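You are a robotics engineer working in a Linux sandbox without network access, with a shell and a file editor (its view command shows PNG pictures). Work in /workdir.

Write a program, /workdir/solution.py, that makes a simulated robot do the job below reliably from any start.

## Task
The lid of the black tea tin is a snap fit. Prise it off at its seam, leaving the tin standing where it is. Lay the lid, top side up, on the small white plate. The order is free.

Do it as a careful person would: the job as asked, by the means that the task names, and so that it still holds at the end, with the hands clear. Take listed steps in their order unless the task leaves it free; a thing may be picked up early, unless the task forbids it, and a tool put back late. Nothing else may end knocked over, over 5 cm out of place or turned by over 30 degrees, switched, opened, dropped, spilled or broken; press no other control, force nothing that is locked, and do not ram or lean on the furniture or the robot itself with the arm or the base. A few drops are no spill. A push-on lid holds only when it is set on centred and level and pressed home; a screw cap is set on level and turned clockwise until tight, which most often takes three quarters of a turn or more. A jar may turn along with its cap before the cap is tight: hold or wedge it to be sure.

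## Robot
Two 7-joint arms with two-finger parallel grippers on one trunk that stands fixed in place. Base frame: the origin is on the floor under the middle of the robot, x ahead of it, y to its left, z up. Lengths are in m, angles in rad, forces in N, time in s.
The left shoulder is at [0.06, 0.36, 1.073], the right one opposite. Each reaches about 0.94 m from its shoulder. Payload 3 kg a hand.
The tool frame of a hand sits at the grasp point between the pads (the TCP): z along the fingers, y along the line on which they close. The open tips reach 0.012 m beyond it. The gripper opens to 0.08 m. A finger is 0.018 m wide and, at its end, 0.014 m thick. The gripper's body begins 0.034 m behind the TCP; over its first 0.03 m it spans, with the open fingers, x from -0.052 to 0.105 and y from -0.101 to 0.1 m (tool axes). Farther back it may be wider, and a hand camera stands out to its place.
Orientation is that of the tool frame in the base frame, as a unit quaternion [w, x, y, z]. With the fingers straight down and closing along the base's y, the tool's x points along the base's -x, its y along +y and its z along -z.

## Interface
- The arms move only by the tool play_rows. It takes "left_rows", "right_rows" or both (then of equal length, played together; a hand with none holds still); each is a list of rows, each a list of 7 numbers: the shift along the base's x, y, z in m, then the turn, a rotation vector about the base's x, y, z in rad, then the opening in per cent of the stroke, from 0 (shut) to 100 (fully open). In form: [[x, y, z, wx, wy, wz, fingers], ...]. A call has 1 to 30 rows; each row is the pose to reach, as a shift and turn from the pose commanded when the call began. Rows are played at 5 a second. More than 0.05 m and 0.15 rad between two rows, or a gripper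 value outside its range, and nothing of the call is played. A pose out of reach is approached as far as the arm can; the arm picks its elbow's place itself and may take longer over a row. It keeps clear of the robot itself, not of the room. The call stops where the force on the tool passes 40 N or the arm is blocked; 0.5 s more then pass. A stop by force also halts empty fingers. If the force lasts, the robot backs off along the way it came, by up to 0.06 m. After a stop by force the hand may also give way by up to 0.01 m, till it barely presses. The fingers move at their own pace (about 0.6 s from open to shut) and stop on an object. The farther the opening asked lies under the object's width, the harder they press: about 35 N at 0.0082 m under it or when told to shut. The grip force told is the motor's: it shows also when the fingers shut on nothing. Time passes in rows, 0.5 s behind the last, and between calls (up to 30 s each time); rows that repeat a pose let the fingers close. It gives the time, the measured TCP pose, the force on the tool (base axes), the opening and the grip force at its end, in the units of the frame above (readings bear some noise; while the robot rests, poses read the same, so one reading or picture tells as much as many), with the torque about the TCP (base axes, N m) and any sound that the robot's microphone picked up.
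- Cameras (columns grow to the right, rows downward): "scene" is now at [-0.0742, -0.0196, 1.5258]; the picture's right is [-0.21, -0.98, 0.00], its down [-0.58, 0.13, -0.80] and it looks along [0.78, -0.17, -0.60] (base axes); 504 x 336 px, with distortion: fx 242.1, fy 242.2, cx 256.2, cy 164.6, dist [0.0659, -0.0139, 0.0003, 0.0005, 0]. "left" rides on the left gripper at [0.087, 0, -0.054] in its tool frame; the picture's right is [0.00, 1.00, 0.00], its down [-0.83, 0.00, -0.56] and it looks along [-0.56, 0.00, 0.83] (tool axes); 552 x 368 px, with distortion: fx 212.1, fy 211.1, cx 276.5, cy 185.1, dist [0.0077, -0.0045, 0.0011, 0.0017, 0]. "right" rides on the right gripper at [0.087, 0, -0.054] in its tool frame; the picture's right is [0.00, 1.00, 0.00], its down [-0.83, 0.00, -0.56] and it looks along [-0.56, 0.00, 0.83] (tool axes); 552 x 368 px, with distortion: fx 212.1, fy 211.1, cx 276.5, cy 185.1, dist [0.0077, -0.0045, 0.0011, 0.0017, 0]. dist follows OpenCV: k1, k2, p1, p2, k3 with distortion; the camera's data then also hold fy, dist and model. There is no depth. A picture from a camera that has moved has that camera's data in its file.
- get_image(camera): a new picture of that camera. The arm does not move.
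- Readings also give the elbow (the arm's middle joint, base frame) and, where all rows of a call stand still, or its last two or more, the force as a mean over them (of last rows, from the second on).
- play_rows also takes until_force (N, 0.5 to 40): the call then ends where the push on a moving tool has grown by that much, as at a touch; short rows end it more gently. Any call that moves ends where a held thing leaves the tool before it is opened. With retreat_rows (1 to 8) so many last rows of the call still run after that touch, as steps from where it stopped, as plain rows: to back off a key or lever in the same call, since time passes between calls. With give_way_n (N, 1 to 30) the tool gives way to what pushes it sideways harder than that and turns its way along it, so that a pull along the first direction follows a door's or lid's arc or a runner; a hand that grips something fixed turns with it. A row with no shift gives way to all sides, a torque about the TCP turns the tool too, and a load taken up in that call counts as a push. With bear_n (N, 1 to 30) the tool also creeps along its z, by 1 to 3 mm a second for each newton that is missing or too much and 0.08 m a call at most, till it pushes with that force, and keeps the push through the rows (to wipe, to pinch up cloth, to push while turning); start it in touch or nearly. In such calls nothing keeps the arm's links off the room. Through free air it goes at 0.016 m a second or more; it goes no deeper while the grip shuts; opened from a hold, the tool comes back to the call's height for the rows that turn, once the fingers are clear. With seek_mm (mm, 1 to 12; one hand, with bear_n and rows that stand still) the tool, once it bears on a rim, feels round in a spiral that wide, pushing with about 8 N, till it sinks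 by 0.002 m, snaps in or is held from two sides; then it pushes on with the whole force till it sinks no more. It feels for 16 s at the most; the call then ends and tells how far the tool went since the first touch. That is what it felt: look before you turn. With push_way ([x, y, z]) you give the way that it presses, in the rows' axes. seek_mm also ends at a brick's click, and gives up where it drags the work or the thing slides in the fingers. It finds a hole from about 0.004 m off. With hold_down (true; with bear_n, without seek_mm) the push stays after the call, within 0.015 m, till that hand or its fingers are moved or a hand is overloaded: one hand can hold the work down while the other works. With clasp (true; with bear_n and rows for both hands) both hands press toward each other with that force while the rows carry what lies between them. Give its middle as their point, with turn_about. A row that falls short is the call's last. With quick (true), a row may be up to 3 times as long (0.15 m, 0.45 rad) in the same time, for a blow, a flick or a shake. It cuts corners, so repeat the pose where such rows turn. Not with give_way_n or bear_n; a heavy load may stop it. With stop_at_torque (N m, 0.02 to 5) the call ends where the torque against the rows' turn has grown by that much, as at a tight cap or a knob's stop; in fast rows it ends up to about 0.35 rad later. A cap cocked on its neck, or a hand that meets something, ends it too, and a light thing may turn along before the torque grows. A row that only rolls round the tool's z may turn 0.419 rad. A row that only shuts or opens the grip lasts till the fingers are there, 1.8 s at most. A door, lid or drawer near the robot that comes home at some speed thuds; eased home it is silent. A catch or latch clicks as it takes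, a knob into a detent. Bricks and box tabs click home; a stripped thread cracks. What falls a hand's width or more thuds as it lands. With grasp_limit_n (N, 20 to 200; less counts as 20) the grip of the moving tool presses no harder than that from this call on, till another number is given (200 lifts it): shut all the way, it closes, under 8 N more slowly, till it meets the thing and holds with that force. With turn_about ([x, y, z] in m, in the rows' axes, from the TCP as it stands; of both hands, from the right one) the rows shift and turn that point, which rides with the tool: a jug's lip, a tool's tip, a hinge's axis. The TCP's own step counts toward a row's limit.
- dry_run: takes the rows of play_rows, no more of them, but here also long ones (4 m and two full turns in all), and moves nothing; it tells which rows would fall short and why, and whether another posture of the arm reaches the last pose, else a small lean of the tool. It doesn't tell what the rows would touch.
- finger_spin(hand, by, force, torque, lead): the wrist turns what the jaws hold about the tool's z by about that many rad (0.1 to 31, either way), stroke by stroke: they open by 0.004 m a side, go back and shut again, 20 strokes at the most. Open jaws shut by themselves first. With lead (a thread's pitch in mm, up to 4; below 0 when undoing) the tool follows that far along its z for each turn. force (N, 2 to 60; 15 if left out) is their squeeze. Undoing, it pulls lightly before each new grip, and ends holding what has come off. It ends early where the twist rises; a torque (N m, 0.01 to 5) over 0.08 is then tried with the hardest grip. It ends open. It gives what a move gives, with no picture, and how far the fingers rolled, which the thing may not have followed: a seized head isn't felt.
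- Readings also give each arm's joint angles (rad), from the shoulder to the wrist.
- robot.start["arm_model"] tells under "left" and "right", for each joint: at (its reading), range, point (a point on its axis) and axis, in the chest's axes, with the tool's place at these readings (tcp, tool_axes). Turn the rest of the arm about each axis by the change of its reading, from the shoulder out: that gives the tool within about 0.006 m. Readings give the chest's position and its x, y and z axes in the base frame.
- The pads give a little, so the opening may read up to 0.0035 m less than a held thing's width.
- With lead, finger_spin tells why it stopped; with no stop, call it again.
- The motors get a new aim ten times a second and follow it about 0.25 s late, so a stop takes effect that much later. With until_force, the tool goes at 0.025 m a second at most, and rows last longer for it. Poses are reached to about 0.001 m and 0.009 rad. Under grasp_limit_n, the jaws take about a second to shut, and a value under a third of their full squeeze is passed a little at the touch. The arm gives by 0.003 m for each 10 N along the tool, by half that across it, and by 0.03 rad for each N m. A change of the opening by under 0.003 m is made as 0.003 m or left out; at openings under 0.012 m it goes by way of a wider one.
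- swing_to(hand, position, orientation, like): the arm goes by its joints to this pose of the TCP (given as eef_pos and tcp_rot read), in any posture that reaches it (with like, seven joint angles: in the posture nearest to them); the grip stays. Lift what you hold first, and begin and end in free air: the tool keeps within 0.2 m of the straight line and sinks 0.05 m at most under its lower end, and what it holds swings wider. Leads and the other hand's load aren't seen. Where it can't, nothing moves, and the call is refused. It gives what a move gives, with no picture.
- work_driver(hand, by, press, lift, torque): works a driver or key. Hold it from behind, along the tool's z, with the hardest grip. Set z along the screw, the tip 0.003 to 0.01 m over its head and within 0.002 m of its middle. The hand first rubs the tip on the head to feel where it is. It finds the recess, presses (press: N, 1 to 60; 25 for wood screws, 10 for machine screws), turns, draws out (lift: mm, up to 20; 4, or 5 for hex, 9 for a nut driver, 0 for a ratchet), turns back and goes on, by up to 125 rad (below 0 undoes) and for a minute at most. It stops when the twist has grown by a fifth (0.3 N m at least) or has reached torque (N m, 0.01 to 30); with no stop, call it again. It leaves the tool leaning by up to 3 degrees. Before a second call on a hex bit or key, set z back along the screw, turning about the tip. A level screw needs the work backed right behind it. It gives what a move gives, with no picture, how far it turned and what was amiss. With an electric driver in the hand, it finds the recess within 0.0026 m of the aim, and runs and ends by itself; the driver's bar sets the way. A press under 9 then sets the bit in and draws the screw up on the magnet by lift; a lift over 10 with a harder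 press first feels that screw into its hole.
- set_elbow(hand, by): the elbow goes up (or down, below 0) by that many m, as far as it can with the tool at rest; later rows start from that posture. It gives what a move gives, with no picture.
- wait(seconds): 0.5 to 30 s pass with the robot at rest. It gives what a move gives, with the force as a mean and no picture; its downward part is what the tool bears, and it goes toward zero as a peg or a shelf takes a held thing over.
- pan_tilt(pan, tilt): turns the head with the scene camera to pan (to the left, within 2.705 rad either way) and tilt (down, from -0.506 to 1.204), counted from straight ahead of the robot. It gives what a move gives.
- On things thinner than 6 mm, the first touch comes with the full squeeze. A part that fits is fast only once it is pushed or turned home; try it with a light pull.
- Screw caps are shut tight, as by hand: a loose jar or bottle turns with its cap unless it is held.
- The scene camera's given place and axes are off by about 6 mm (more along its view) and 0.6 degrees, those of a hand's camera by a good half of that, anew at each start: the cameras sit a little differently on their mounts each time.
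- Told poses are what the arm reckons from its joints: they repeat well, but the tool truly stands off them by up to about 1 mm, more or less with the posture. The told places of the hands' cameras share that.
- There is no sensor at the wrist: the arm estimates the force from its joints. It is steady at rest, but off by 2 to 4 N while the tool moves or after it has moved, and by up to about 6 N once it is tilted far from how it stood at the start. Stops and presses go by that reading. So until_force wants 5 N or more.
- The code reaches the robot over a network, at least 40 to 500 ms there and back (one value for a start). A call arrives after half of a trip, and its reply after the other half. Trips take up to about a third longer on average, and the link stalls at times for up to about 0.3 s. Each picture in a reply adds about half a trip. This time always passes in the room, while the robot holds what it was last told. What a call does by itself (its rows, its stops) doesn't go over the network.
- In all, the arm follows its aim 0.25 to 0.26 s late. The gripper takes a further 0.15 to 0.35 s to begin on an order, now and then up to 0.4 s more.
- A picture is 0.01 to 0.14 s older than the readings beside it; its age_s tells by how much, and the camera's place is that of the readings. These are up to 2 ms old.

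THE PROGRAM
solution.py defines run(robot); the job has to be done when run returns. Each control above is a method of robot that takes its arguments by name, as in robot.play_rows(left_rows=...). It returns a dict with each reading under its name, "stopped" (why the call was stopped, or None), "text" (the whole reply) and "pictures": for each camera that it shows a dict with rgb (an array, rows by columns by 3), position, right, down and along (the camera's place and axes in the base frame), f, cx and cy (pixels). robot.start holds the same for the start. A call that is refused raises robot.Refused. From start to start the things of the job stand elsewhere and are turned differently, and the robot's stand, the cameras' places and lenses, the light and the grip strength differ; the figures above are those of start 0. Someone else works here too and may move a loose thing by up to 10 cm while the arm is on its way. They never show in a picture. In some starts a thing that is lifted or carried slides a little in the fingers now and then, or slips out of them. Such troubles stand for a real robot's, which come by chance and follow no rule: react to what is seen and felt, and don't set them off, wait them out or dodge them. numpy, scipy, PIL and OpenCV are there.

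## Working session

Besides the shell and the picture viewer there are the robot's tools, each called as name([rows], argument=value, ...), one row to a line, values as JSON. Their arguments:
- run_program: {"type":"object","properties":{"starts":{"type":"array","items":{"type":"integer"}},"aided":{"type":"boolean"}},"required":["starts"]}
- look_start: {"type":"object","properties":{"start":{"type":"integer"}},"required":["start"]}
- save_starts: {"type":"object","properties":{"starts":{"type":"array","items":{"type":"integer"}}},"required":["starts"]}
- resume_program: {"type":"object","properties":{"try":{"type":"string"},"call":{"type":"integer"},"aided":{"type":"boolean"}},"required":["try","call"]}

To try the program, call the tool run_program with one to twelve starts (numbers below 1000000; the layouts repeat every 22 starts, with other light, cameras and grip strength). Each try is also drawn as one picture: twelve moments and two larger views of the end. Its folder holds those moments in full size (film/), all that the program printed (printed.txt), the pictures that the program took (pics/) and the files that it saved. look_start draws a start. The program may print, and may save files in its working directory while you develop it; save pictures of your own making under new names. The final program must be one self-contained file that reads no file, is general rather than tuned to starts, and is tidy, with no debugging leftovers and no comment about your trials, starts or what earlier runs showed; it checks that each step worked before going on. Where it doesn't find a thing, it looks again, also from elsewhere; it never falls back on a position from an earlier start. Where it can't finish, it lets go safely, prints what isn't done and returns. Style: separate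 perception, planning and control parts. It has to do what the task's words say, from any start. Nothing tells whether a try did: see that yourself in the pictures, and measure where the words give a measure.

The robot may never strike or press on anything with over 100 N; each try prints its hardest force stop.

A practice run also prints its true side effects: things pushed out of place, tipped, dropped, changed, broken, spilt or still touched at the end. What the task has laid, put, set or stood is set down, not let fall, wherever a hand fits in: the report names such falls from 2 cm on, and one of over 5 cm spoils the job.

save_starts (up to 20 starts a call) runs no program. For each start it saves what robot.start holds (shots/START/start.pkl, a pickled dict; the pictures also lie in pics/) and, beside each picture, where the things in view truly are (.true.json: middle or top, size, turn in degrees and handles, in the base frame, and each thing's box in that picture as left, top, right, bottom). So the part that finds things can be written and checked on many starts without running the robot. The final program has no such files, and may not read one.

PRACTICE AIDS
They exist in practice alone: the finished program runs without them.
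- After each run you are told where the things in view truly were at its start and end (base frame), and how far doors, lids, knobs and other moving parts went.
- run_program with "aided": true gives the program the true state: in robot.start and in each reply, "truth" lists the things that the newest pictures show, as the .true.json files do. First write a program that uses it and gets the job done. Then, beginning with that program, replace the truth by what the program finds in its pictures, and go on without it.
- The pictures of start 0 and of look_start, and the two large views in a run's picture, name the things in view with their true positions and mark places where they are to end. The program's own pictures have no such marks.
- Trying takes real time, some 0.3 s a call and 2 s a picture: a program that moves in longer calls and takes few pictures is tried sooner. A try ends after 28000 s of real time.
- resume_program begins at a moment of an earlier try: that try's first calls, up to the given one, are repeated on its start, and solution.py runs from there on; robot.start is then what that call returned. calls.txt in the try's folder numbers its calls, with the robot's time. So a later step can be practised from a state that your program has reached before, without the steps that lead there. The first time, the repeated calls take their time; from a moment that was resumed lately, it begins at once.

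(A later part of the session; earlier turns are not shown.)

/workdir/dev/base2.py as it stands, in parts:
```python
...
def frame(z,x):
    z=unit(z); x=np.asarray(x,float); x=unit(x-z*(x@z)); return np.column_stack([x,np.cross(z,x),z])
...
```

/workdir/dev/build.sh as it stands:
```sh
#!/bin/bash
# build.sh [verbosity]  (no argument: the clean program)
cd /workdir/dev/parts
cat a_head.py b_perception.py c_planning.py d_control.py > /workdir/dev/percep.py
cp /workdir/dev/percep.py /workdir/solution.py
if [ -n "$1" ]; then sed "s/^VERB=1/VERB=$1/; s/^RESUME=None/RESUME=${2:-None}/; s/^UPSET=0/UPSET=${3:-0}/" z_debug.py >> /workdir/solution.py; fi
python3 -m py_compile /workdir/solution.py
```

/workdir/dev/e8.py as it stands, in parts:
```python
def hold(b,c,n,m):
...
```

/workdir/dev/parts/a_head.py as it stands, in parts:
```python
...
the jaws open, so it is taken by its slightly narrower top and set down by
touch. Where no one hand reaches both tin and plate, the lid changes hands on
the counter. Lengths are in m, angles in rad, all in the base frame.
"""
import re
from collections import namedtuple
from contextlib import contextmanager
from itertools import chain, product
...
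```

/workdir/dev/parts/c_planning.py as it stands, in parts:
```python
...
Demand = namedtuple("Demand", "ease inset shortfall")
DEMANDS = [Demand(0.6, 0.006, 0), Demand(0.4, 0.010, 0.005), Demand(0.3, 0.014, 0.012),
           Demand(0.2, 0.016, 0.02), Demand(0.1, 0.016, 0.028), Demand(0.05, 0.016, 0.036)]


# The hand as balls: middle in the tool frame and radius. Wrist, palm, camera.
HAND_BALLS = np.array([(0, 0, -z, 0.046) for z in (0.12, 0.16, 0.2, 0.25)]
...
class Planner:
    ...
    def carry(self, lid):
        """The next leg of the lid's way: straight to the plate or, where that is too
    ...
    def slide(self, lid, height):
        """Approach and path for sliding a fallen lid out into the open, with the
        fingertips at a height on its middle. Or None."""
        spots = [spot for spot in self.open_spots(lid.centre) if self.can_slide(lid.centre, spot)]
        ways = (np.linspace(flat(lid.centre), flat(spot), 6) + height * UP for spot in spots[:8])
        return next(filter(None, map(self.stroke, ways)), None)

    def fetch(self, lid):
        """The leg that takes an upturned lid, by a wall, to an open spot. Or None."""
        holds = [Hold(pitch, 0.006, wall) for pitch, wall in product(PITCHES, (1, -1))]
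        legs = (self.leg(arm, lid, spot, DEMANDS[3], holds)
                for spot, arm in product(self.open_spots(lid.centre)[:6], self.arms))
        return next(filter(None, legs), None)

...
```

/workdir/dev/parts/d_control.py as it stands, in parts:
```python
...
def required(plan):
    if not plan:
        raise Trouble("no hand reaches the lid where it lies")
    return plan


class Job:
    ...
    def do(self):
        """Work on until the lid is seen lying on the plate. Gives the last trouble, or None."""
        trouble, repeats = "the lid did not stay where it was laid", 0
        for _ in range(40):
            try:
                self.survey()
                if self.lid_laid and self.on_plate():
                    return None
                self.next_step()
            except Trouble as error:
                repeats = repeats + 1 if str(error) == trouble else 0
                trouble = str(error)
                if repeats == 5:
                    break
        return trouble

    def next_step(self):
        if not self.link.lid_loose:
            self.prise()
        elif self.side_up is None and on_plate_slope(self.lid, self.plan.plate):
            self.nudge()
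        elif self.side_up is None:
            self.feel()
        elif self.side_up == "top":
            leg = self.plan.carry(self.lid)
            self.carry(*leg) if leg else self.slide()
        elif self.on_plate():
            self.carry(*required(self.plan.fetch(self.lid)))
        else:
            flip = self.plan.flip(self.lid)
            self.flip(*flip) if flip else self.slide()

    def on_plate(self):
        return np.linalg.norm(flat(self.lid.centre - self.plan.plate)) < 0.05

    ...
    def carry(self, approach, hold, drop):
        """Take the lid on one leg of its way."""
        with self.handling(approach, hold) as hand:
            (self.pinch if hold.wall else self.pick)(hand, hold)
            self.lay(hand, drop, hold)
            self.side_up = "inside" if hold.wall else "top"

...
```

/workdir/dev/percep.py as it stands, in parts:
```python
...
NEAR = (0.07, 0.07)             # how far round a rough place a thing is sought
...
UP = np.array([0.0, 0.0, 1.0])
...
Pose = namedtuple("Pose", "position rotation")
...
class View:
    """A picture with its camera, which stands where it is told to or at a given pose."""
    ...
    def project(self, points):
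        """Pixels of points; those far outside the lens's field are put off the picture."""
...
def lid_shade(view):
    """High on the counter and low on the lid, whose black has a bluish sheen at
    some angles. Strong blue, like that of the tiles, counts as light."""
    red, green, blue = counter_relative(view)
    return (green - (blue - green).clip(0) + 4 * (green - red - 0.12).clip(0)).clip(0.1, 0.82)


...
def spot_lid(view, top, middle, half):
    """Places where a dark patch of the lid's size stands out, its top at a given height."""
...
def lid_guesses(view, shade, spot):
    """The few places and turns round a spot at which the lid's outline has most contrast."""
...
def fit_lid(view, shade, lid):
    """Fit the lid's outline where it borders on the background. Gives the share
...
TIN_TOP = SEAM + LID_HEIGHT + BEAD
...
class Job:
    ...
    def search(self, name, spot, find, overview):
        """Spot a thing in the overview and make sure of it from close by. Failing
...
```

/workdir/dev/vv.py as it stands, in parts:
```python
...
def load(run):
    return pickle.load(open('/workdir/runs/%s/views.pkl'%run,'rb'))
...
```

```bash
cd /workdir; cat dev/parts/b_perception.py; cat dev/parts/z_debug.py; cat dev/lf.sh; cat dev/lg.sh
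```

```text
# ---------------------------------------------------------------- perception

class View:
    """A picture with its camera, which stands where it is told to or at a given pose."""

    def __init__(self, picture, camera=None):
        self.picture = picture
        self.rgb = np.asarray(picture["rgb"], np.float32)
        self.position, self.axes = camera or Pose(
            np.array(picture["position"], float),
            np.array([picture[k] for k in ("right", "down", "along")], float).T)
        self.free = np.ones(self.rgb.shape[:2], np.float32)

    def project(self, points):
        """Pixels of points; those far outside the lens's field are put off the picture."""
        p = self.picture
        local = (points - self.position) @ self.axes
        depth = np.maximum(local[..., 2], 1e-4)
        x, y = local[..., 0] / depth, local[..., 1] / depth
        outside = x * x + y * y > 3.5
        r2 = np.minimum(x * x + y * y, 3.5)
        k1, k2, p1, p2, k3 = p.get("dist", (0,) * 5)
        gain = 1 + r2 * (k1 + r2 * (k2 + r2 * k3))
        u = x * gain + ~outside * (2 * p1 * x * y + p2 * (r2 + 2 * x * x))
        v = y * gain + ~outside * (2 * p2 * x * y + p1 * (r2 + 2 * y * y))
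        pixels = np.stack([p["cx"] + p["f"] * u, p["cy"] + p.get("fy", p["f"]) * v], -1)
        return np.clip(pixels, -1e4, 1e4)

    def sample(self, image, points):
        """Values of an image at points of the room, and whether these are in view."""
        pixels = self.project(points)
        where = [pixels[..., 1], pixels[..., 0]]
        return (map_coordinates(image, where, order=1),
                map_coordinates(self.free, where, order=1) > 0.99)

    def hide(self, corners):
        """Leave out the pixels that a convex body covers."""
        cv2.fillConvexPoly(self.free, cv2.convexHull(self.project(corners).astype(np.int32)), 0)

    def hide_fingers(self, tool, opening):
        for sign in (-1, 1):
            corners = [(x, sign * (opening / 2 + y), z)
                       for x in (-0.011, 0.011)
                       for y, z in ((-0.001, 0.014), (0.017, 0.014), (-0.001, -0.007),
                                    (0.006, -0.034), (0.034, -0.034))]
            self.hide(tool.position + np.array(corners) @ tool.rotation.T)

    def hide_box(self, centre, yaw, half, bottom, top):
        self.hide(np.array([flat(centre) + np.sqrt(2) * half * direction(yaw + np.pi / 4 * k) + z * UP
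                            for k in (1, 3, 5, 7) for z in (bottom, top)]))

    def pixel_size(self, point):
        return np.linalg.norm(point - self.position) / self.picture["f"]


def calibrate_mount(picture, tool, opening):
    """A hand camera's pose in the tool frame, from where it sees the corner between
    the dark pad and the white back of each finger."""
    view = View(picture)
    shade = gaussian_filter(np.sqrt(view.rgb.mean(2)), 0.8)
    shifts = np.stack(np.meshgrid(*[np.arange(-26, 26, 0.25)] * 2), -1).reshape(-1, 2)
    along = np.linspace(0.15, 0.8, 8)[:, None]
    corners, seen = [], []
    for sign in (-1, 1):
        corner = (PAD_CORNER + [0, opening / 2, 0]) * [1, sign, 1]
        border = np.vstack([corner + along * [0, 0, 0.016], corner + along * [-0.0175, 0, 0]])
        pixels = view.project(tool.position + border @ tool.rotation.T)
        u, v = (pixels[:, None] + shifts).transpose(2, 0, 1)
        step = (map_coordinates(shade, [v, u + sign], order=1)
                - map_coordinates(shade, [v, u - sign], order=1))
        corners.append(tool.position + tool.rotation @ corner)
        seen.append(view.project(corners[-1]) + shifts[np.sqrt(step.clip(0)).sum(0).argmax()])

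    def camera(errors):
        return Pose(view.position + 0.003 * errors[:3], turn(0.004 * errors[3:]) @ view.axes)

    def misfit(errors):
        return np.r_[(View(picture, camera(errors)).project(np.array(corners)) - seen).ravel() / 0.3, errors]

    best = camera(least_squares(misfit, np.zeros(6)).x)
    return Pose(tool.rotation.T @ (best.position - tool.position), tool.rotation.T @ best.rotation)


def plan_view(view, image, middle, half, height, step):
    """An image seen from straight above, at a given height: points, values, visibility."""
    xs, ys = (m + np.arange(-h, h + step / 2, step) for m, h in zip(middle, half))
    points = np.stack(np.meshgrid(xs, ys, [height], indexing="ij"), -1)[:, :, 0]
    return (points, *view.sample(image, points))


def masked_mean(values, visible, kernel, share):
    """Mean under a sliding kernel; NaN where less than `share` of it is in view."""
    kernel = (kernel / kernel.sum()).astype(np.float32)
    total, weight = (cv2.filter2D(a.astype(np.float32), -1, kernel, borderType=cv2.BORDER_CONSTANT)
                     for a in (values * visible, visible))
    return np.where(weight > share, total / np.maximum(weight, share), np.nan)


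def kernel_offsets(reach, step):
    ticks = np.arange(-round(reach / step), round(reach / step) + 1) * step
    return np.stack(np.meshgrid(ticks, ticks, indexing="ij"), -1)


def edge_offsets(view, image, points, normals, reach):
    """Along each normal, how far off the image rises most, and by how much."""
    gap = max(0.0006, view.pixel_size(points.mean(0)))
    offsets = np.linspace(-reach, reach, 61)
    line = points[:, None] + offsets[:, None] * normals[:, None]
    inner, inner_seen = view.sample(image, line - gap * normals[:, None])
    outer, outer_seen = view.sample(image, line + gap * normals[:, None])
    rise = (outer - inner) * (inner_seen & outer_seen).all(1, keepdims=True)
    return offsets[rise.argmax(1)], rise.max(1), (inner_seen & outer_seen).all(1)


def robust_solve(matrix, values, scale):
    """Least squares that disregards values lying well over `scale` off the fit."""
    solution = np.zeros(matrix.shape[1])
    for width in scale * np.array([8, 4, 2, 1, 1, 1]):
        weight = 1 / (1 + ((matrix @ solution - values) / width) ** 2)
        solution = np.linalg.solve((matrix.T * weight ** 2) @ matrix + 1e-6 * np.eye(len(solution)),
                                   (matrix.T * weight ** 2) @ values)
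    return solution, np.abs(matrix @ solution - values) < 1.5 * scale


def lid_outline(lid):
    """Points round the top edge of a lid, and their outward normals."""
    straight = LID_HALF - LID_CORNER
    side = [([LID_HALF, t, 0], [1, 0, 0]) for t in np.linspace(-straight, straight, 17)]
    side += [([straight, straight, 0] + LID_CORNER * direction(a), direction(a))
             for a in np.linspace(0, np.pi / 2, 9)[1:-1]]
    points, normals = (np.vstack([np.array(part) @ turn((lid.yaw + k * np.pi / 2) * UP).T for k in range(4)])
                       for part in zip(*side))
    return lid.centre + points, normals


def counter_relative(view):
    """The picture's three colours as shares of the counter's own."""
    rgb = gaussian_filter(view.rgb, (0.6, 0.6, 0))
    points, _, visible = plan_view(view, view.free, WORK_MIDDLE, (0.22, 0.4), COUNTER, 0.005)
    u, v = np.round(view.project(points[visible])).astype(int).T
    counter = np.median(rgb[v, u] if len(u) > 50 else rgb.reshape(-1, 3), axis=0)
    return (rgb / counter).transpose(2, 0, 1)


def lid_shade(view):
    """High on the counter and low on the lid, whose black has a bluish sheen at
    some angles. Strong blue, like that of the tiles, counts as light."""
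    red, green, blue = counter_relative(view)
    return (green - (blue - green).clip(0) + 4 * (green - red - 0.12).clip(0)).clip(0.1, 0.82)


def peaks(scores, points, middle, half, least):
    """The best few places of a score map within `half` of `middle`, best first."""
    scores = np.where((np.abs(points - middle)[..., :2] > half).any(-1), -1, np.nan_to_num(scores, nan=-1))
    places = []
    while scores.max() > least and len(places) < 3:
        places.append(points[np.unravel_index(scores.argmax(), scores.shape)])
        scores[np.linalg.norm(points - places[-1], axis=-1) < 0.06] = -1
    return places


def spot_lid(view, top, middle, half):
    """Places where a dark patch of the lid's size stands out, its top at a given height."""
    step = 0.003
    points, shade, visible = plan_view(view, lid_shade(view), middle, np.add(half, 0.06), top, step)
    offsets = kernel_offsets(0.06, step)
    radius = np.linalg.norm(offsets, axis=-1)
    behind = (offsets * (offsets + (middle - view.position)[:2])).sum(-1) > 0
    scores = (masked_mean(shade, visible, (radius > 0.044) & (radius < 0.056) & behind, 0.4)
              - masked_mean(shade, visible, radius < 0.038, 0.7))
    return peaks(scores, points, middle, half, 0.22)


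def lid_guesses(view, shade, spot):
    """The few places and turns round a spot at which the lid's outline has most contrast."""
    gap = max(0.002, view.pixel_size(spot))
    shifts = np.pad(kernel_offsets(0.021, 0.003).reshape(-1, 1, 2), ((0, 0), (0, 0), (0, 1)))
    guesses = []
    for yaw in np.arange(0, np.pi / 2, np.pi / 24):
        points, normals = lid_outline(Found(spot, yaw))
        far = ((points - view.position) * normals).sum(1) > -0.002
        (inner, inner_seen), (outer, outer_seen) = (
            view.sample(shade, shifts + (points + sign * gap * normals)[far]) for sign in (-1, 1))
        contrast = (np.log(outer.clip(0.1) / inner.clip(0.1)).clip(-1, 1) * inner_seen * outer_seen).mean(1)
        guesses.append((contrast.max(), Found(spot + shifts[contrast.argmax(), 0], yaw)))
    return [lid for _, lid in sorted(guesses, key=lambda guess: -guess[0])[:3]]


def fit_lid(view, shade, lid):
    """Fit the lid's outline where it borders on the background. Gives the share
    of that outline which the picture bears out, and the lid."""
    pixel = view.pixel_size(lid.centre)
    for reach in (0.005, 0.004, 0.003, 0.003):
        points, normals = lid_outline(lid)
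        offset, rise, seen = edge_offsets(view, shade, points, normals, max(reach, 2 * pixel))
        seen &= ((points - view.position) * normals).sum(1) > -0.002
        used = seen & (rise > 0.08)
        if used.sum() < 25:
            return 0.0, lid
        lever = np.cross(points - lid.centre, normals)[:, 2] / LID_HALF
        matrix = np.column_stack([normals[:, :2], lever, np.ones(len(points))])[used]
        keep_size = [0, 0, 0, 2.0]
        change, agree = robust_solve(np.vstack([matrix, keep_size]), np.r_[offset[used], 0], 0.0003 + 0.4 * pixel)
        lid = Found(lid.centre + [change[0], change[1], 0], lid.yaw + change[2] / LID_HALF)
    if abs(change[3]) > 0.002 + pixel:
        return 0.0, lid
    return (agree[:-1] * (rise[used] / 0.27).clip(0, 1)).sum() / seen.sum(), lid


def find_lid(view, top, middle, half):
    """The lid with its top at the given height, within `half` of `middle`, or None."""
    shade = lid_shade(view)
    for spot in spot_lid(view, top, middle, half):
        fits = [fit_lid(view, shade, guess) for guess in lid_guesses(view, shade, spot)]
        share, lid = max(fits, key=lambda fit: fit[0])
        if share > 0.5:
            return lid
    return None


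def whiteness(view):
    """High on the plate: the blue that the yellowish counter lacks, without the tiles' blue."""
    red, _, blue = counter_relative(view)
    return np.log(np.minimum(blue, 1.6 * red).clip(0.5, 3.5))


def spot_plate(view, middle, half):
    """Places where a white disc of the plate's size stands out."""
    step = 0.005
    points, white, visible = plan_view(view, whiteness(view), middle, np.add(half, 0.13), PLATE_RIM, step)
    beyond = np.linalg.norm(kernel_offsets(0.125, step), axis=-1) - PLATE_RADIUS
    scores = (masked_mean(white, visible, (beyond > -0.03) & (beyond < -0.003), 0.3)
              - masked_mean(white, visible, (beyond > 0.003) & (beyond < 0.025), 0.25))
    return peaks(scores, points, middle, half, 0.15)


def fit_plate(view, white, centre):
    """Fit the plate's rim. Gives the share of it which the picture bears out, and the plate."""
    normals = np.array([direction(a) for a in np.arange(0, 2 * np.pi, np.pi / 60)])
    pixel = view.pixel_size(centre)
    for reach in (0.02, 0.01, 0.006):
        offset, fall, seen = edge_offsets(view, -white, centre + PLATE_RADIUS * normals, normals,
                                          max(reach, 2 * pixel))
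        used = seen & (fall > 0.08)
        if used.sum() < 25:
            return 0.0, None
        matrix = np.column_stack([normals[:, :2], np.ones(len(normals))])[used]
        keep_size = [0, 0, 2.0]
        change, agree = robust_solve(np.vstack([matrix, keep_size]), np.r_[offset[used], 0], 0.001 + 0.5 * pixel)
        centre = centre + [change[0], change[1], 0]
    if abs(change[2]) > 0.005 + pixel:
        return 0.0, None
    return agree[:-1].sum() / seen.sum(), Found(centre, 0.0)


def find_plate(view, middle, half):
    """The plate, within `half` of `middle`, or None."""
    white = whiteness(view)
    for spot in spot_plate(view, middle, half):
        share, plate = fit_plate(view, white, spot)
        if share > 0.6:
            return plate
    return None


# ---- development logging
import pickle as _pk, sys as _sys
np.set_printoptions(precision=4, suppress=True, linewidth=200)
_T={}; _N=[0]; _V=[]
VERB=1
_LOG=[]
def _log(*a): _LOG.append(' '.join(str(x) for x in a))
def _tr(name):
    t=_T.get(name)
    return '' if not t else '%s(%d %d %d-%d y%d t%d)'%(name[:3],round(t['centre'][0]*1000),round(t['centre'][1]*1000),round(t['foot_top_z'][0]*1000),round(t['foot_top_z'][1]*1000),t['yaw'],t['tilt'])
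_call=Link.call
def _lcall(self,name,**a):
    r=_call(self,name,**a); _N[0]+=1
    for t in r.get('truth',[]) or []: _T[t['name']]=t
    ex=[x[:110] for x in r['text'].split('\n') if not x.startswith(('left','right','chest','head p','clock'))]
    if ex and name!='get_image': _log('  #%d t%.0f'%(_N[0],self.state['clock']),name,ex,_tr('lid'))
    return r
Link.call=_lcall
def _wrap_find(fn,name):
    def w(view,*a,**k):
        r=fn(view,*a,**k); t=_T.get(name); c=None if r is None else getattr(r,'centre',r)
        _V.append((name,{**view.picture,'rgb':np.asarray(view.picture['rgb'])},view.position,view.axes,view.free>0,a,t,None if r is None else tuple(r)))
        if c is None: s='none'
        elif t: s='err %.1f %.1f'%tuple((c-t['centre'])[:2]*1000)+(' yaw %.1f'%np.degrees(wrap(r.yaw-np.radians(t['yaw']),np.pi/2)) if name=='lid' else '')
        else: s='%.1f %.1f'%tuple(c[:2]*1000)+(' yaw %.1f'%np.degrees(r.yaw) if name=='lid' else '')
        if VERB>1 or c is None: _log('  #%d v%d find %s camz %.2f:'%(_N[0],len(_V)-1,name,view.position[2]),s)
        return r
    return w
find_lid=_wrap_find(find_lid,'lid'); find_plate=_wrap_find(find_plate,'side plate')
_sj=Hand.set_jaws
def _set(self,o):
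    e0=self.aim.rotation[:,1]@(self.pose.position-self.aim.position); _sj(self,o); s=self.link.state; e=self.aim.rotation[:,1]@(self.pose.position-self.aim.position)
    if VERB>1 or o in (0,92): _log('  #%d jaws %d %s o%.1f g%.0f z%.4f ez%.1f ey%.1f>%.1f Fz%.1f'%(_N[0],o,self.side,self.opening*1000,s[self.side+'_grasp_force'],self.pose.position[2],(self.pose.position-self.aim.position)[2]*1000,e0*1000,e*1000,s[self.side+'_wrist_force'][2]),_tr('lid'))
Hand.set_jaws=_set
_stage=Job.stage
def _st(self,ap,pose):
    f=_sys._getframe(1); nm=f.f_code.co_name
    if nm in('fingertips','handling'): nm=f.f_back.f_back.f_code.co_name
    _log('#%d stage %s %s heading %.0f pitch %.0f'%(_N[0],nm,ap.side,np.degrees(ap.heading),np.degrees(np.arcsin(-pose.rotation[2,2]))), 'side_up',self.side_up,'t%.0f'%self.link.state['clock'],_tr('lid'))
    return _stage(self,ap,pose)
Job.stage=_st
_ltt=Hand.lower_to_touch
def _lt(self,*a):
    r=_ltt(self,*a); P=self.pose; _log('  #%d touch %s tipz %.4f F'%(_N[0],r,(P.position+P.rotation@[-FINGER_HALF,0,TIP])[2]),np.round(self.link.state[self.side+'_wrist_force'],1),_tr('lid')); return r
Hand.lower_to_touch=_lt
_fol=Hand.follow
def _fo(self,poses,*a,**k):
    try: _fol(self,poses,*a,**k)
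    finally:
        if _sys._getframe(1).f_code.co_name in('flip','slide','nudge'): _log('  #%d followed z%.4f o%.1f F'%(_N[0],self.pose.position[2],self.opening*1000),np.round(self.link.state[self.side+'_wrist_force'],1),_tr('lid'),_tr('side plate'))
Hand.follow=_fo
RESUME=None
UPSET=0
if UPSET:
    _ns=Job.next_step; _U=[0]
    def _uns(self):
        if _U[0] or self.side_up!='inside': return _ns(self)
        pl=self.plan; holds=[Hold(p,.006,w) for p,w in product(PITCHES,(1,-1))]
        leg=next(filter(None,(pl.leg(a,self.lid,flat(pl.plate)+PLATE_WELL*UP,DEMANDS[3]._replace(shortfall=UPSET/1000),holds) for a in pl.arms)))
        self.carry(*leg); _U[0]=1; self.side_up=None
    Job.next_step=_uns
if RESUME:
    _ji=Job.__init__
    def _jinit(self,robot):
        class R:
            def __getattr__(s,k): return getattr(robot,k)
        r=R(); st=dict(robot.start); pics={}
        for c in SIDES:
            rep=robot.get_image(camera=c); pics[c]=rep['pictures'][c]; st.update(rep)
        st['pictures']=pics; r.start=st
        _ji(self,r); self.link.lid_loose=self.lid_lifted=True; self.side_up=None; self.plan.tin=np.array([*RESUME,0.])
    Job.__init__=_jinit
_tinit=Trouble.__init__
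def _ti(self,*a):
    _tinit(self,*a); _log('  #%d !! %s'%(_N[0],type(self).__name__),str(a)[:150])
Trouble.__init__=_ti
_run=run
def run(robot):
    for t in robot.start.get('truth',[]) or []: _T[t['name']]=t
    try: _run(robot)
    finally:
        _log('end',_tr('lid'),_tr('tea tin'))
        _pk.dump(_V,open('views.pkl','wb')); open('log.txt','w').write('\n'.join(_LOG)+'\n')
        print('troubles',sum('!!' in l for l in _LOG))
#!/bin/bash
# lf.sh run-prefix : logs of the recovery steps
for d in /workdir/runs/$1*; do echo "== $(basename $d)"; grep -E "stage|left the tool|!!|jaws 0 .* o[1-9]\.|jaws 25|followed|touch |^end|none" $d/log.txt | sed -E 's/; the commanded.*one.\]//; s/\(stopped in row.*left the tool.*/(left the tool)/; s/play_rows //; s/ez.*Fz/Fz/' | head -${2:-60} | cut -c1-${3:-140}; done
#!/bin/bash
# lg.sh run-prefix : compact logs
for d in /workdir/runs/$1*; do echo "== $(basename $d)"; grep -E "stage|!!|heard|none|jaws 92|^end|nudge" $d/log.txt | head -${2:-40} | cut -c1-${3:-150}; done
```

```bash
cd /workdir; ls shots | head -50 | tr '\n' ' '; ls shots/0 shots/0/pics; python3 - <<'E'
import json,glob
for s in range(22):
    fs=glob.glob(f'shots/{s}/**/*scene*.true.json',recursive=True)
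    if not fs: print(s,'none'); continue
    t=json.load(open(fs[0]))
    t=t if isinstance(t,list) else t.get('things',t)
    print(s,' | '.join('%s %.2f %.2f y%d'%(x['name'],x['centre'][0],x['centre'][1],x.get('yaw',0)) for x in t if x['name']!='lid' and 'centre' in x))
E
```

```text
0 1 10 11 12 13 14 15 16 17 18 19 2 20 21 22 23 3 4 5 6 7 8 9 shots/0:
pics
start.pkl

shots/0/pics:
000_left.json
000_left.png
000_left.true.json
000_right.json
000_right.png
000_right.true.json
000_scene.json
000_scene.png
000_scene.true.json
0 tea tin 0.65 -0.30 y-154 | side plate 0.73 0.01 y58 | table spoon 0.64 -0.40 y-90
1 tea tin 0.74 -0.04 y178 | side plate 0.82 0.24 y109 | table spoon 0.64 -0.30 y-90 | gas range oven dial 0.56 0.50 y0
2 tea tin 0.71 -0.15 y-57 | side plate 0.72 0.06 y-20 | table spoon 0.74 -0.40 y-90 | gas range oven dial 0.56 0.40 y0
3 tea tin 0.74 -0.02 y20 | side plate 0.97 0.24 y-52 | table spoon 0.80 -0.23 y-90
4 tea tin 0.64 -0.13 y33 | side plate 0.82 0.27 y82 | gas range oven dial 0.56 0.45 y0 | table spoon 0.80 -0.19 y-90
5 tea tin 0.73 -0.12 y135 | side plate 0.79 0.24 y-178 | table spoon 0.71 -0.35 y-90
6 tea tin 0.81 -0.06 y23 | side plate 0.69 0.25 y93 | table spoon 0.80 -0.20 y-90 | gas range oven dial 0.56 0.45 y0
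7 tea tin 0.75 -0.30 y162 | side plate 0.67 0.06 y-134
8 tea tin 0.82 -0.17 y-123 | side plate 0.94 0.14 y-72 | table spoon 0.80 -0.30 y-90
9 tea tin 0.67 0.09 y-136 | side plate 0.95 0.23 y-79 | gas range oven dial 0.60 0.50 y0
10 tea tin 0.83 -0.03 y54 | side plate 0.84 0.28 y10 | table spoon 0.80 -0.17 y-90 | gas range oven dial 0.56 0.45 y0
11 tea tin 0.72 -0.13 y149 | side plate 0.69 0.18 y-47
12 tea tin 0.68 -0.08 y36 | side plate 0.95 0.12 y-134
13 tea tin 0.83 -0.18 y73 | side plate 0.80 0.12 y21
14 tea tin 0.79 -0.07 y-132 | side plate 0.70 0.21 y125 | table spoon 0.80 -0.32 y-90 | pot cabinet drawer 0.76 -0.17 y0
15 tea tin 0.80 -0.25 y137 | side plate 0.93 0.12 y-53
16 tea tin 0.96 -0.27 y-53 | side plate 0.84 0.18 y107
17 tea tin 0.62 -0.21 y108 | side plate 0.83 -0.05 y-32 | table spoon 0.80 -0.51 y-90
18 tea tin 0.79 -0.12 y-3 | side plate 0.90 0.29 y-146
19 tea tin 0.66 -0.23 y140 | side plate 0.81 0.14 y-113 | table spoon 0.70 -0.35 y-90 | gas range oven dial 0.56 0.45 y0
20 tea tin 0.81 -0.29 y20 | side plate 0.94 0.21 y50
21 tea tin 0.75 -0.17 y172 | side plate 0.95 -0.13 y-139
```

View /workdir/start0/pics/000_scene.png

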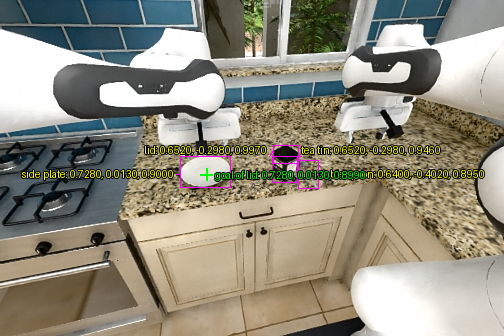

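```bash
cd /workdir; cp -r dev/parts dev/parts_v2; python3 - <<'E'
import re
def sub(path, old, new):
    s=open(path).read(); assert s.count(old)==1,(path,old,s.count(old)); open(path,'w').write(s.replace(old,new))
A='dev/parts/a_head.py'; D='dev/parts/d_control.py'; C='dev/parts/c_planning.py'
sub(A,'''touch. Where no one hand reaches both tin and plate, the lid changes hands on
the counter. Lengths are in m, angles in rad, all in the base frame.
''','''touch. Where no one hand reaches both tin and plate, the lid changes hands on
the counter. A lid that slips out of the fingers is sought again, felt to tell
which side is up, turned over if need be, and taken up anew.

Lengths are in m, angles in rad, all in the base frame.
''')
sub(D,'''        """Work on until the lid is seen lying on the plate. Gives the last trouble, or None."""
''','''        """Work on until the lid has been laid on the plate and is seen lying there.
        Gives None then, or else the trouble that made it give up."""
''')
sub(D,'''        elif self.side_up == "top":
            leg = self.plan.carry(self.lid)
            self.carry(*leg) if leg else self.slide()
        elif self.on_plate():
            self.carry(*required(self.plan.fetch(self.lid)))
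        else:
            flip = self.plan.flip(self.lid)
            self.flip(*flip) if flip else self.slide()
''','''        elif self.side_up == "top" and (leg := self.plan.carry(self.lid)):
            self.carry(*leg)
        elif self.side_up == "inside" and self.on_plate():
            self.carry(*required(self.plan.fetch(self.lid)))
        elif self.side_up == "inside" and (flip := self.plan.flip(self.lid)):
            self.flip(*flip)
        else:
            self.slide()
''')
sub(D,'''            (self.pinch if hold.wall else self.pick)(hand, hold)
''','''            take = self.pinch if hold.wall else self.pick
            take(hand, hold)
''')
sub(C,'''           Demand(0.2, 0.016, 0.02), Demand(0.1, 0.016, 0.028), Demand(0.05, 0.016, 0.036)]


# The hand''','''           Demand(0.2, 0.016, 0.02), Demand(0.1, 0.016, 0.028), Demand(0.05, 0.016, 0.036)]

# The hand''')
E
python3 --version; dev/build.sh; python3 -m pyflakes solution.py 2>&1 | head; awk 'length>120' solution.py | wc -l; python3 - <<'E'
import ast,re
s=open('/workdir/solution.py').read(); t=ast.parse(s)
names=set()
for n in ast.walk(t):
    if isinstance(n,(ast.FunctionDef,ast.ClassDef)): names.add(n.name)
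for n in t.body:
    if isinstance(n,ast.Assign):
        for x in ast.walk(n.targets[0]):
            if isinstance(x,ast.Name): names.add(x.id)
    if isinstance(n,(ast.Import,ast.ImportFrom)):
        for a in n.names: names.add(a.asname or a.name)
print([n for n in names if len(re.findall(r'\b'+n+r'\b',s))<2])
E
dev/build.sh 2
```

```text
Python 3.13.15
python3.13: No module named pyflakes
0
['run']
```

run_program(starts=[36,37,38,39,40,41,42,43,44,45,46,47], aided=true)

```text
start 36: the program ran to its end; ended at 134 s after 70 calls; force stops 0; side effects: none; picture: runs/049_start36/film.png
truly, at the start (base frame, m): tea tin middle [0.785, -0.074, 0.946], turned -132.0 degrees; lid middle [0.785, -0.074, 0.997], turned -132.0 degrees; side plate middle [0.697, 0.211, 0.9], turned 125.0 degrees; table spoon middle [0.802, -0.321, 0.895], turned -90.0 degrees; gas range oven dial middle [0.555, 0.397, 0.803], turned to 0.0 degrees (shut 0.0, open 260.0); pot cabinet drawer middle [0.762, -0.168, 0.762], slid to 0.0 (shut 0.0, open 0.39)
truly, at the end (base frame, m): tea tin middle [0.785, -0.075, 0.946], turned -131.0 degrees; lid middle [0.698, 0.209, 0.905], turned -104.0 degrees; side plate middle [0.697, 0.211, 0.9], turned 125.0 degrees
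truly, parts that move: gas range oven dial turns from 0 (shut) to 260 (open) degrees: 0 at the start, 0 to 0 on the way, 0 at the end; pot cabinet drawer slides from 0 (shut) to 390 (open) mm: 0 at the start, 0 to 0 on the way, 0 at the end; gas range front right knob turns from 0 (shut) to 160 (open) degrees: 0 at the start, 0 to 0 on the way, 0 at the end
troubles 0

start 37: the program ran to its end; ended at 190 s after 99 calls; force stops 0; side effects: none; picture: runs/049_start37/film.png
truly, at the start (base frame, m): tea tin middle [0.804, -0.251, 0.946], turned 137.0 degrees; lid middle [0.804, -0.251, 0.997], turned 137.0 degrees; side plate middle [0.932, 0.117, 0.9], turned -53.0 degrees; table spoon middle [0.89, -0.352, 0.895], turned -90.0 degrees
truly, at the end (base frame, m): tea tin middle [0.804, -0.252, 0.946], turned 138.0 degrees; lid middle [0.927, 0.115, 0.905], turned 165.0 degrees; side plate middle [0.932, 0.117, 0.9], turned -53.0 degrees
truly, parts that move: pot cabinet drawer slides from 0 (shut) to 390 (open) mm: 0 at the start, 0 to 0 on the way, 0 at the end
troubles 0

start 38: the program ran to its end; ended at 220 s after 102 calls; force stops 0; side effects: none; picture: runs/049_start38/film.png
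truly, at the start (base frame, m): tea tin middle [0.961, -0.273, 0.946], turned -53.0 degrees; lid middle [0.961, -0.273, 0.997], turned -53.0 degrees; side plate middle [0.845, 0.181, 0.9], turned 107.0 degrees
truly, at the end (base frame, m): tea tin middle [0.961, -0.273, 0.946], turned -54.0 degrees; lid middle [0.844, 0.181, 0.905], turned -13.0 degrees; side plate middle [0.845, 0.181, 0.9], turned 107.0 degrees
truly, parts that move: pot cabinet drawer slides from 0 (shut) to 390 (open) mm: 0 at the start, 0 to 0 on the way, 0 at the end
troubles 0

start 39: the program ran to its end; ended at 117 s after 66 calls; force stops 0; side effects: none; picture: runs/049_start39/film.png
truly, at the start (base frame, m): tea tin middle [0.624, -0.212, 0.946], turned 108.0 degrees; lid middle [0.624, -0.212, 0.997], turned 108.0 degrees; side plate middle [0.832, -0.054, 0.9], turned -32.0 degrees
truly, at the end (base frame, m): tea tin middle [0.624, -0.212, 0.946], turned 109.0 degrees; lid middle [0.83, -0.054, 0.905], turned 112.0 degrees; side plate middle [0.832, -0.054, 0.9], turned -32.0 degrees
truly, parts that move: pot cabinet drawer slides from 0 (shut) to 390 (open) mm: 0 at the start, 0 to 0 on the way, 0 at the end
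troubles 0

start 40: the program ran to its end; ended at 136 s after 71 calls; force stops 0; side effects: none; picture: runs/049_start40/film.png
truly, at the start (base frame, m): tea tin middle [0.79, -0.119, 0.946], turned -3.0 degrees; lid middle [0.79, -0.119, 0.997], turned -3.0 degrees; side plate middle [0.898, 0.292, 0.9], turned -146.0 degrees
truly, at the end (base frame, m): tea tin middle [0.79, -0.118, 0.946], turned -4.0 degrees; lid middle [0.898, 0.292, 0.905], turned -5.0 degrees; side plate middle [0.898, 0.292, 0.9], turned -146.0 degrees
truly, parts that move: pot cabinet drawer slides from 0 (shut) to 390 (open) mm: 0 at the start, 0 to 0 on the way, 0 at the end; gas range oven dial turns from 0 (shut) to 260 (open) degrees: 0 at the start, 0 to 0 on the way, 0 at the end
troubles 0

start 41: the program ran to its end; ended at 127 s after 71 calls; force stops 0; side effects: none; picture: runs/049_start41/film.png
truly, at the start (base frame, m): tea tin middle [0.66, -0.231, 0.946], turned 140.0 degrees; lid middle [0.66, -0.231, 0.997], turned 140.0 degrees; side plate middle [0.808, 0.137, 0.9], turned -113.0 degrees; table spoon middle [0.698, -0.352, 0.895], turned -90.0 degrees
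truly, at the end (base frame, m): tea tin middle [0.661, -0.232, 0.946], turned 141.0 degrees; lid middle [0.807, 0.135, 0.905], turned 163.0 degrees; side plate middle [0.808, 0.137, 0.9], turned -113.0 degrees
truly, parts that move: pot cabinet drawer slides from 0 (shut) to 390 (open) mm: 0 at the start, 0 to 0 on the way, 0 at the end; gas range oven dial turns from 0 (shut) to 260 (open) degrees: 0 at the start, 0 to 0 on the way, 0 at the end
troubles 0

start 42: the program ran to its end; ended at 242 s after 115 calls; force stops 0; side effects: none; picture: runs/049_start42/film.png
truly, at the start (base frame, m): tea tin middle [0.805, -0.29, 0.946], turned 20.0 degrees; lid middle [0.805, -0.29, 0.997], turned 20.0 degrees; side plate middle [0.937, 0.215, 0.9], turned 50.0 degrees; table spoon middle [0.802, -0.405, 0.895], turned -90.0 degrees
truly, at the end (base frame, m): tea tin middle [0.805, -0.29, 0.946], turned 20.0 degrees; lid middle [0.933, 0.215, 0.905], turned -9.0 degrees; side plate middle [0.937, 0.215, 0.9], turned 50.0 degrees
truly, parts that move: pot cabinet drawer slides from 0 (shut) to 390 (open) mm: 0 at the start, 0 to 0 on the way, 0 at the end
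troubles 1

start 43: the program ran to its end; ended at 109 s after 63 calls; force stops 0; side effects: none; picture: runs/049_start43/film.png
truly, at the start (base frame, m): tea tin middle [0.752, -0.17, 0.946], turned 172.0 degrees; lid middle [0.752, -0.17, 0.997], turned 172.0 degrees; side plate middle [0.954, -0.128, 0.9], turned -139.0 degrees
truly, at the end (base frame, m): tea tin middle [0.752, -0.169, 0.946], turned 171.0 degrees; lid middle [0.928, -0.134, 0.907], turned -166.0 degrees; side plate middle [0.954, -0.128, 0.9], turned -139.0 degrees
truly, parts that move: pot cabinet drawer slides from 0 (shut) to 390 (open) mm: 0 at the start, 0 to 0 on the way, 0 at the end
troubles 0

start 44: the program ran to its end; ended at 135 s after 70 calls; force stops 0; side effects: none; picture: runs/049_start44/film.png
truly, at the start (base frame, m): tea tin middle [0.652, -0.298, 0.946], turned -154.0 degrees; lid middle [0.652, -0.298, 0.997], turned -154.0 degrees; side plate middle [0.728, 0.013, 0.9], turned 58.0 degrees; table spoon middle [0.64, -0.402, 0.895], turned -90.0 degrees
truly, at the end (base frame, m): tea tin middle [0.653, -0.296, 0.946], turned -156.0 degrees; lid middle [0.725, 0.01, 0.905], turned -61.0 degrees; side plate middle [0.728, 0.013, 0.9], turned 58.0 degrees
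truly, parts that move: pot cabinet drawer slides from 0 (shut) to 390 (open) mm: 0 at the start, 0 to 0 on the way, 0 at the end; gas range oven dial turns from 0 (shut) to 260 (open) degrees: 0 at the start, 0 to 0 on the way, 0 at the end
troubles 0

start 45: the program ran to its end; ended at 128 s after 70 calls; force stops 0; side effects: none; picture: runs/049_start45/film.png
truly, at the start (base frame, m): tea tin middle [0.742, -0.035, 0.946], turned 178.0 degrees; lid middle [0.742, -0.035, 0.997], turned 178.0 degrees; side plate middle [0.816, 0.237, 0.9], turned 109.0 degrees; table spoon middle [0.639, -0.302, 0.895], turned -90.0 degrees
truly, at the end (base frame, m): tea tin middle [0.742, -0.035, 0.946], turned 178.0 degrees; lid middle [0.816, 0.237, 0.905], turned 171.0 degrees; side plate middle [0.816, 0.237, 0.9], turned 109.0 degrees
truly, parts that move: pot cabinet drawer slides from 0 (shut) to 390 (open) mm: 0 at the start, 0 to 0 on the way, 0 at the end; gas range oven dial turns from 0 (shut) to 260 (open) degrees: 0 at the start, 0 to 0 on the way, 0 at the end
troubles 0

start 46: the program ran to its end; ended at 142 s after 70 calls; force stops 0; side effects: none; picture: runs/049_start46/film.png
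truly, at the start (base frame, m): tea tin middle [0.711, -0.149, 0.946], turned -57.0 degrees; lid middle [0.711, -0.149, 0.997], turned -57.0 degrees; side plate middle [0.719, 0.056, 0.9], turned -20.0 degrees; table spoon middle [0.736, -0.402, 0.895], turned -90.0 degrees
truly, at the end (base frame, m): tea tin middle [0.712, -0.148, 0.946], turned -58.0 degrees; lid middle [0.719, 0.053, 0.905], turned 27.0 degrees; side plate middle [0.719, 0.056, 0.9], turned -20.0 degrees
truly, parts that move: pot cabinet drawer slides from 0 (shut) to 390 (open) mm: 0 at the start, 0 to 0 on the way, 0 at the end; gas range oven dial turns from 0 (shut) to 260 (open) degrees: 0 at the start, 0 to 0 on the way, 0 at the end
troubles 0

start 47: the program ran to its end; ended at 139 s after 71 calls; force stops 0; side effects: none; picture: runs/049_start47/film.png
truly, at the start (base frame, m): tea tin middle [0.737, -0.021, 0.946], turned 20.0 degrees; lid middle [0.737, -0.021, 0.997], turned 20.0 degrees; side plate middle [0.969, 0.244, 0.9], turned -52.0 degrees; table spoon middle [0.802, -0.226, 0.895], turned -90.0 degrees; gas range oven dial middle [0.555, 0.447, 0.803], turned to 0.0 degrees (shut 0.0, open 260.0)
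truly, at the end (base frame, m): tea tin middle [0.738, -0.02, 0.946], turned 19.0 degrees; lid middle [0.964, 0.243, 0.905], turned -7.0 degrees; side plate middle [0.969, 0.244, 0.9], turned -52.0 degrees
truly, parts that move: gas range oven dial turns from 0 (shut) to 260 (open) degrees: 0 at the start, 0 to 0 on the way, 0 at the end; pot cabinet drawer slides from 0 (shut) to 390 (open) mm: 0 at the start, 0 to 0 on the way, 0 at the end
troubles 0
```

```bash
cd /workdir; dev/lf.sh 049_start42 40 160; dev/lf.sh 049_start43 40 160; grep -h "^end" runs/049*/log.txt
```

```text
== 049_start42
#8 stage prise right heading -70 pitch -0 side_up top t16 lid(805 -290 988-1006 y20 t0)
#36 stage carry right heading 19 pitch 80 side_up top t65 lid(805 -290 989-1007 y19 t0)
  #55 t104 ['stopped in row 27 (right hand): the held thing left the tool lid(716 -2 890-908 y29 t0)
  #55 !! Trouble ('the right hand did not get where it should (left the tool)
#65 stage feel left heading -29 pitch 80 side_up None t127 lid(716 -2 890-908 y29 t0)
  #71 touch True tipz 0.9085 F [ 0.7  1.7 -0.6] lid(716 -2 890-908 y29 t0)
#81 stage carry left heading 28 pitch 55 side_up top t172 lid(716 -2 890-908 y29 t0)
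  #104 touch True tipz 0.9119 F [1.5 0.4 0.7] lid(933 215 896-914 y-9 t0)
end lid(933 215 896-914 y-9 t0) tea(805 -290 890-1003 y20 t0)
== 049_start43
#7 stage prise right heading -8 pitch -0 side_up top t11 lid(752 -170 988-1006 y172 t0)
#34 stage carry right heading -8 pitch 63 side_up top t53 lid(752 -170 989-1007 y173 t0)
  #52 touch True tipz 0.9140 F [-0.1  0.3  0.9] lid(928 -134 896-918 y-166 t3)
end lid(928 -134 896-918 y-166 t2) tea(752 -169 890-1003 y171 t0)
end lid(698 209 896-914 y-104 t0) tea(785 -75 890-1003 y-131 t0)
end lid(927 115 896-914 y165 t0) tea(804 -252 890-1003 y138 t0)
end lid(844 181 896-914 y-13 t0) tea(961 -273 890-1003 y-54 t0)
end lid(830 -54 896-914 y112 t0) tea(624 -212 890-1003 y109 t0)
end lid(898 292 896-914 y-5 t0) tea(790 -118 890-1003 y-4 t0)
end lid(807 135 896-914 y163 t0) tea(661 -232 890-1003 y141 t0)
end lid(933 215 896-914 y-9 t0) tea(805 -290 890-1003 y20 t0)
end lid(928 -134 896-918 y-166 t2) tea(752 -169 890-1003 y171 t0)
end lid(725 10 896-914 y-61 t0) tea(653 -296 890-1003 y-156 t0)
end lid(816 237 896-914 y171 t0) tea(742 -35 890-1003 y178 t0)
end lid(719 53 896-914 y27 t0) tea(712 -148 890-1003 y-58 t0)
end lid(964 243 896-914 y-7 t0) tea(738 -20 890-1003 y19 t0)
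```

View /workdir/runs/049_start43/film.png

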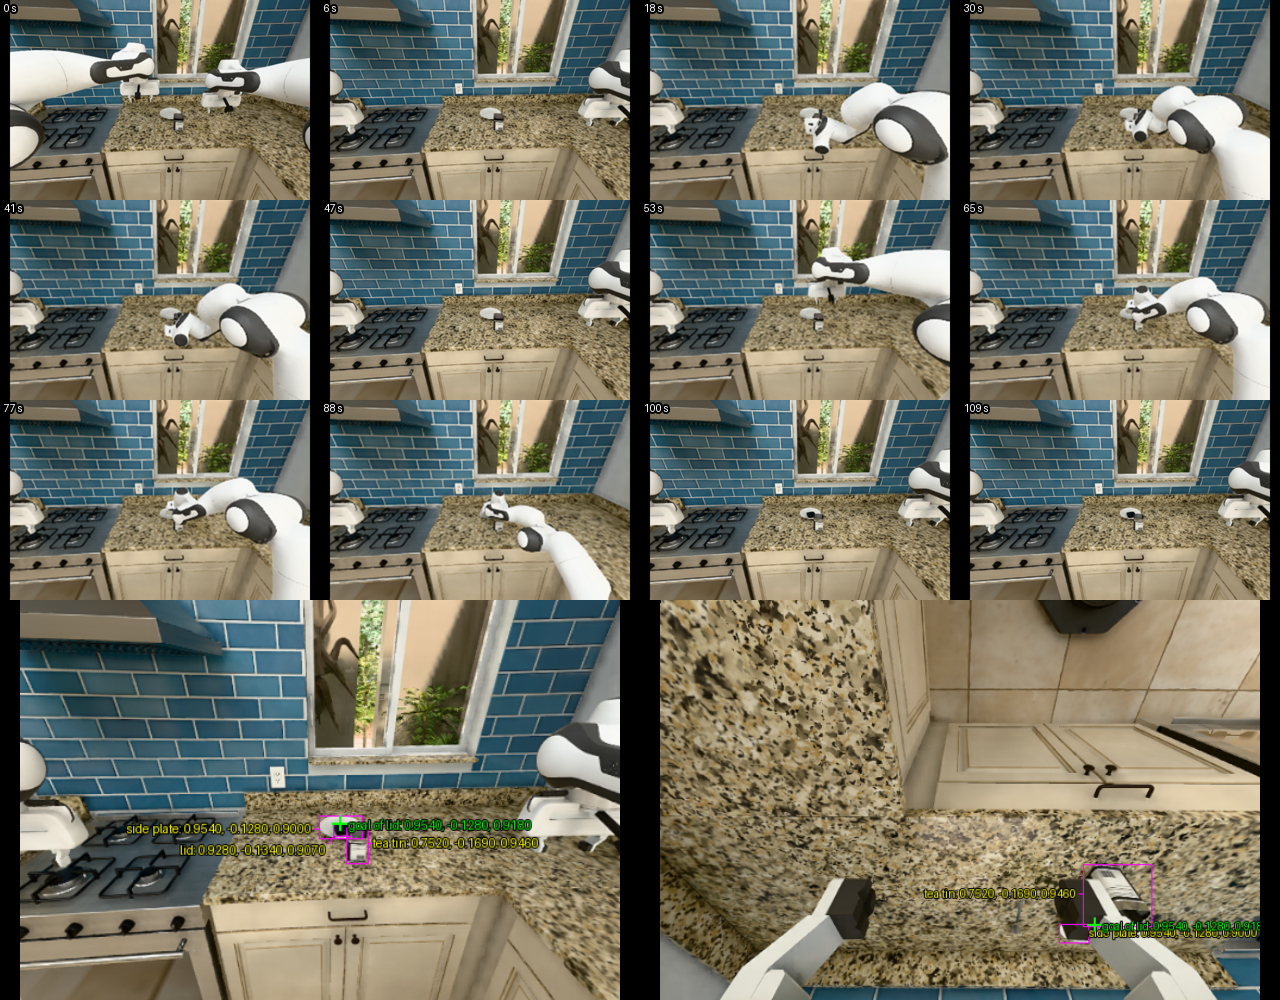

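```bash
cd /workdir/dev; cat > t20.py <<'E'
import pickle,glob,re,sys,numpy as np
from percep import *
import percep
tot=acc=0
for d in sorted(glob.glob('/workdir/runs/049_*')+glob.glob('/workdir/runs/041_*')):
    V=pickle.load(open(d+'/views.pkl','rb')); log=open(d+'/log.txt').read()
    m=re.search(r'end lid.*tea\((\S+) (\S+)',log); tin=np.array([int(m[1])/1000,int(m[2])/1000,0])
    out=[]
    for i,(name,pic,pos,axes,free,a,t,r) in enumerate(V):
        if name!='lid' or not t or t['centre'][2]>0.95: continue
        v=View(pic,Pose(pos,axes))
        px=v.project(tin+TIN_TOP*UP)
        if not(30<px[0]<520 and 20<px[1]<340): continue
        sh=lid_shade(v); best=0
        for spot in spot_lid(v,TIN_TOP,tin,NEAR):
            best=max(best,max(fit_lid(v,sh,g)[0] for g in lid_guesses(v,sh,spot)))
        out.append('%d:%.2f'%(i,best)); tot+=1; acc+=best>0.5
    print(d[-11:],out)
print(tot,acc)
E
OMP_NUM_THREADS=1 python3 t20.py
```

```text
041_start20 ['11:0.00', '12:0.95']
041_start24 ['12:0.78', '13:0.78']
041_start25 ['12:0.95', '13:0.95']
041_start27 ['11:0.64', '12:0.64', '14:0.73', '15:0.73', '17:0.00', '18:0.00', '24:0.00', '25:0.00']
041_start28 ['11:0.75', '13:0.75', '15:0.81', '16:0.74', '21:0.57', '22:0.57']
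041_start29 ['12:0.39', '13:0.39']
041_start30 ['13:1.00', '14:1.00']
041_start31 ['12:0.87', '13:0.87']
041_start32 ['11:0.92', '13:0.92', '15:0.87', '17:0.74', '19:0.58', '20:0.42', '24:0.61', '30:0.73', '31:0.73']
041_start33 ['12:0.00', '13:0.00']
041_start34 ['12:0.98', '13:0.98']
041_start35 ['12:0.61', '13:0.61']
049_start36 ['12:0.85', '13:0.85']
049_start37 ['11:0.48', '12:0.68']
049_start38 ['11:0.64', '17:0.00', '18:0.00']
049_start39 ['12:0.89', '13:0.89']
049_start40 []
049_start41 []
049_start42 ['11:0.58', '13:0.54', '14:0.92']
049_start43 ['12:0.90', '13:0.90']
049_start44 ['12:0.95', '13:0.95']
049_start45 ['12:0.94', '13:0.94']
049_start46 ['12:0.70', '13:0.70']
049_start47 ['12:0.91', '13:0.91']
63 50
```

```bash
cd /workdir; for f in runs/0[2-4]*/log.txt; do grep -H "left the tool" $f | grep -v '!!' | sed -E 's/runs.//; s/.log.txt//; s/\[.*tool//; s/play_rows//' | cut -c1-110; done | tail -50
```

```text
033_start27:  #57 t94  ; the commanded pose is now the measured one'] lid(754 174 895-936 y165 t14)
036_start11:  #52 t102  ; the commanded pose is now the measured one'] lid(695 62 888-934 y164 t16)
036_start20:  #55 t97  ; the commanded pose is now the measured one'] lid(744 -135 893-948 y20 t159)
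036_start27:  #55 t94  ; the commanded pose is now the measured one'] lid(819 -12 890-908 y-30 t180)
037_start20:  #31 t191  ; the commanded pose is now the measured one'] lid(690 -189 889-916 y-127 t176)
037_start20:  #109 t394  ; the commanded pose is now the measured one'] lid(797 -100 890-908 y93 t180)
037_start20:  #185 t592  ; the commanded pose is now the measured one'] lid(842 -117 890-909 y-108 t179)
037_start20:  #222 t687  ; the commanded pose is now the measured one'] lid(869 -93 889-974 y-42 t92)
037_start20:  #315 t940  ; the commanded pose is now the measured one'] lid(826 -99 890-917 y-45 t175)
037_start20:  #351 t1034  ; the commanded pose is now the measured one'] lid(835 -89 890-914 y-42 t175)
037_start20:  #446 t1297  ; the commanded pose is now the measured one'] lid(793 -55 890-908 y-96 t180)
038_start7:  #57 t100  ; the commanded pose is now the measured one'] lid(1011 -237 887-981 y31 t79)
041_start27:  #55 t97  ; the commanded pose is now the measured one'] lid(777 175 896-932 y163 t12)
041_start28:  #56 t92  ; the commanded pose is now the measured one'] lid(791 175 898-935 y16 t10)
041_start30:  #62 t122  ; the commanded pose is now the measured one'] lid(952 144 896-914 y-107 t0)
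041_start32:  #56 t114  ; the commanded pose is now the measured one'] lid(835 150 889-933 y74 t16)
047_start20:  #34 t193  ; the commanded pose is now the measured one'] lid(701 -196 890-908 y-107 t180)
047_start20:  #68 t277  ; the commanded pose is now the measured one'] lid(712 -124 890-908 y117 t180)
048_start27:  #96 t319  ; the commanded pose is now the measured one'] lid(815 30 890-908 y-93 t180)
048_start27:  #236 t659  ; the commanded pose is now the measured one'] lid(723 61 890-908 y-48 t0)
048_start27:  #273 t734  ; the commanded pose is now the measured one'] lid(721 63 890-908 y-48 t0)
048_start27:  #315 t814  ; the commanded pose is now the measured one'] lid(730 92 890-908 y-60 t0)
049_start42:  #55 t104  ; the commanded pose is now the measured one'] lid(716 -2 890-908 y29 t0)
```

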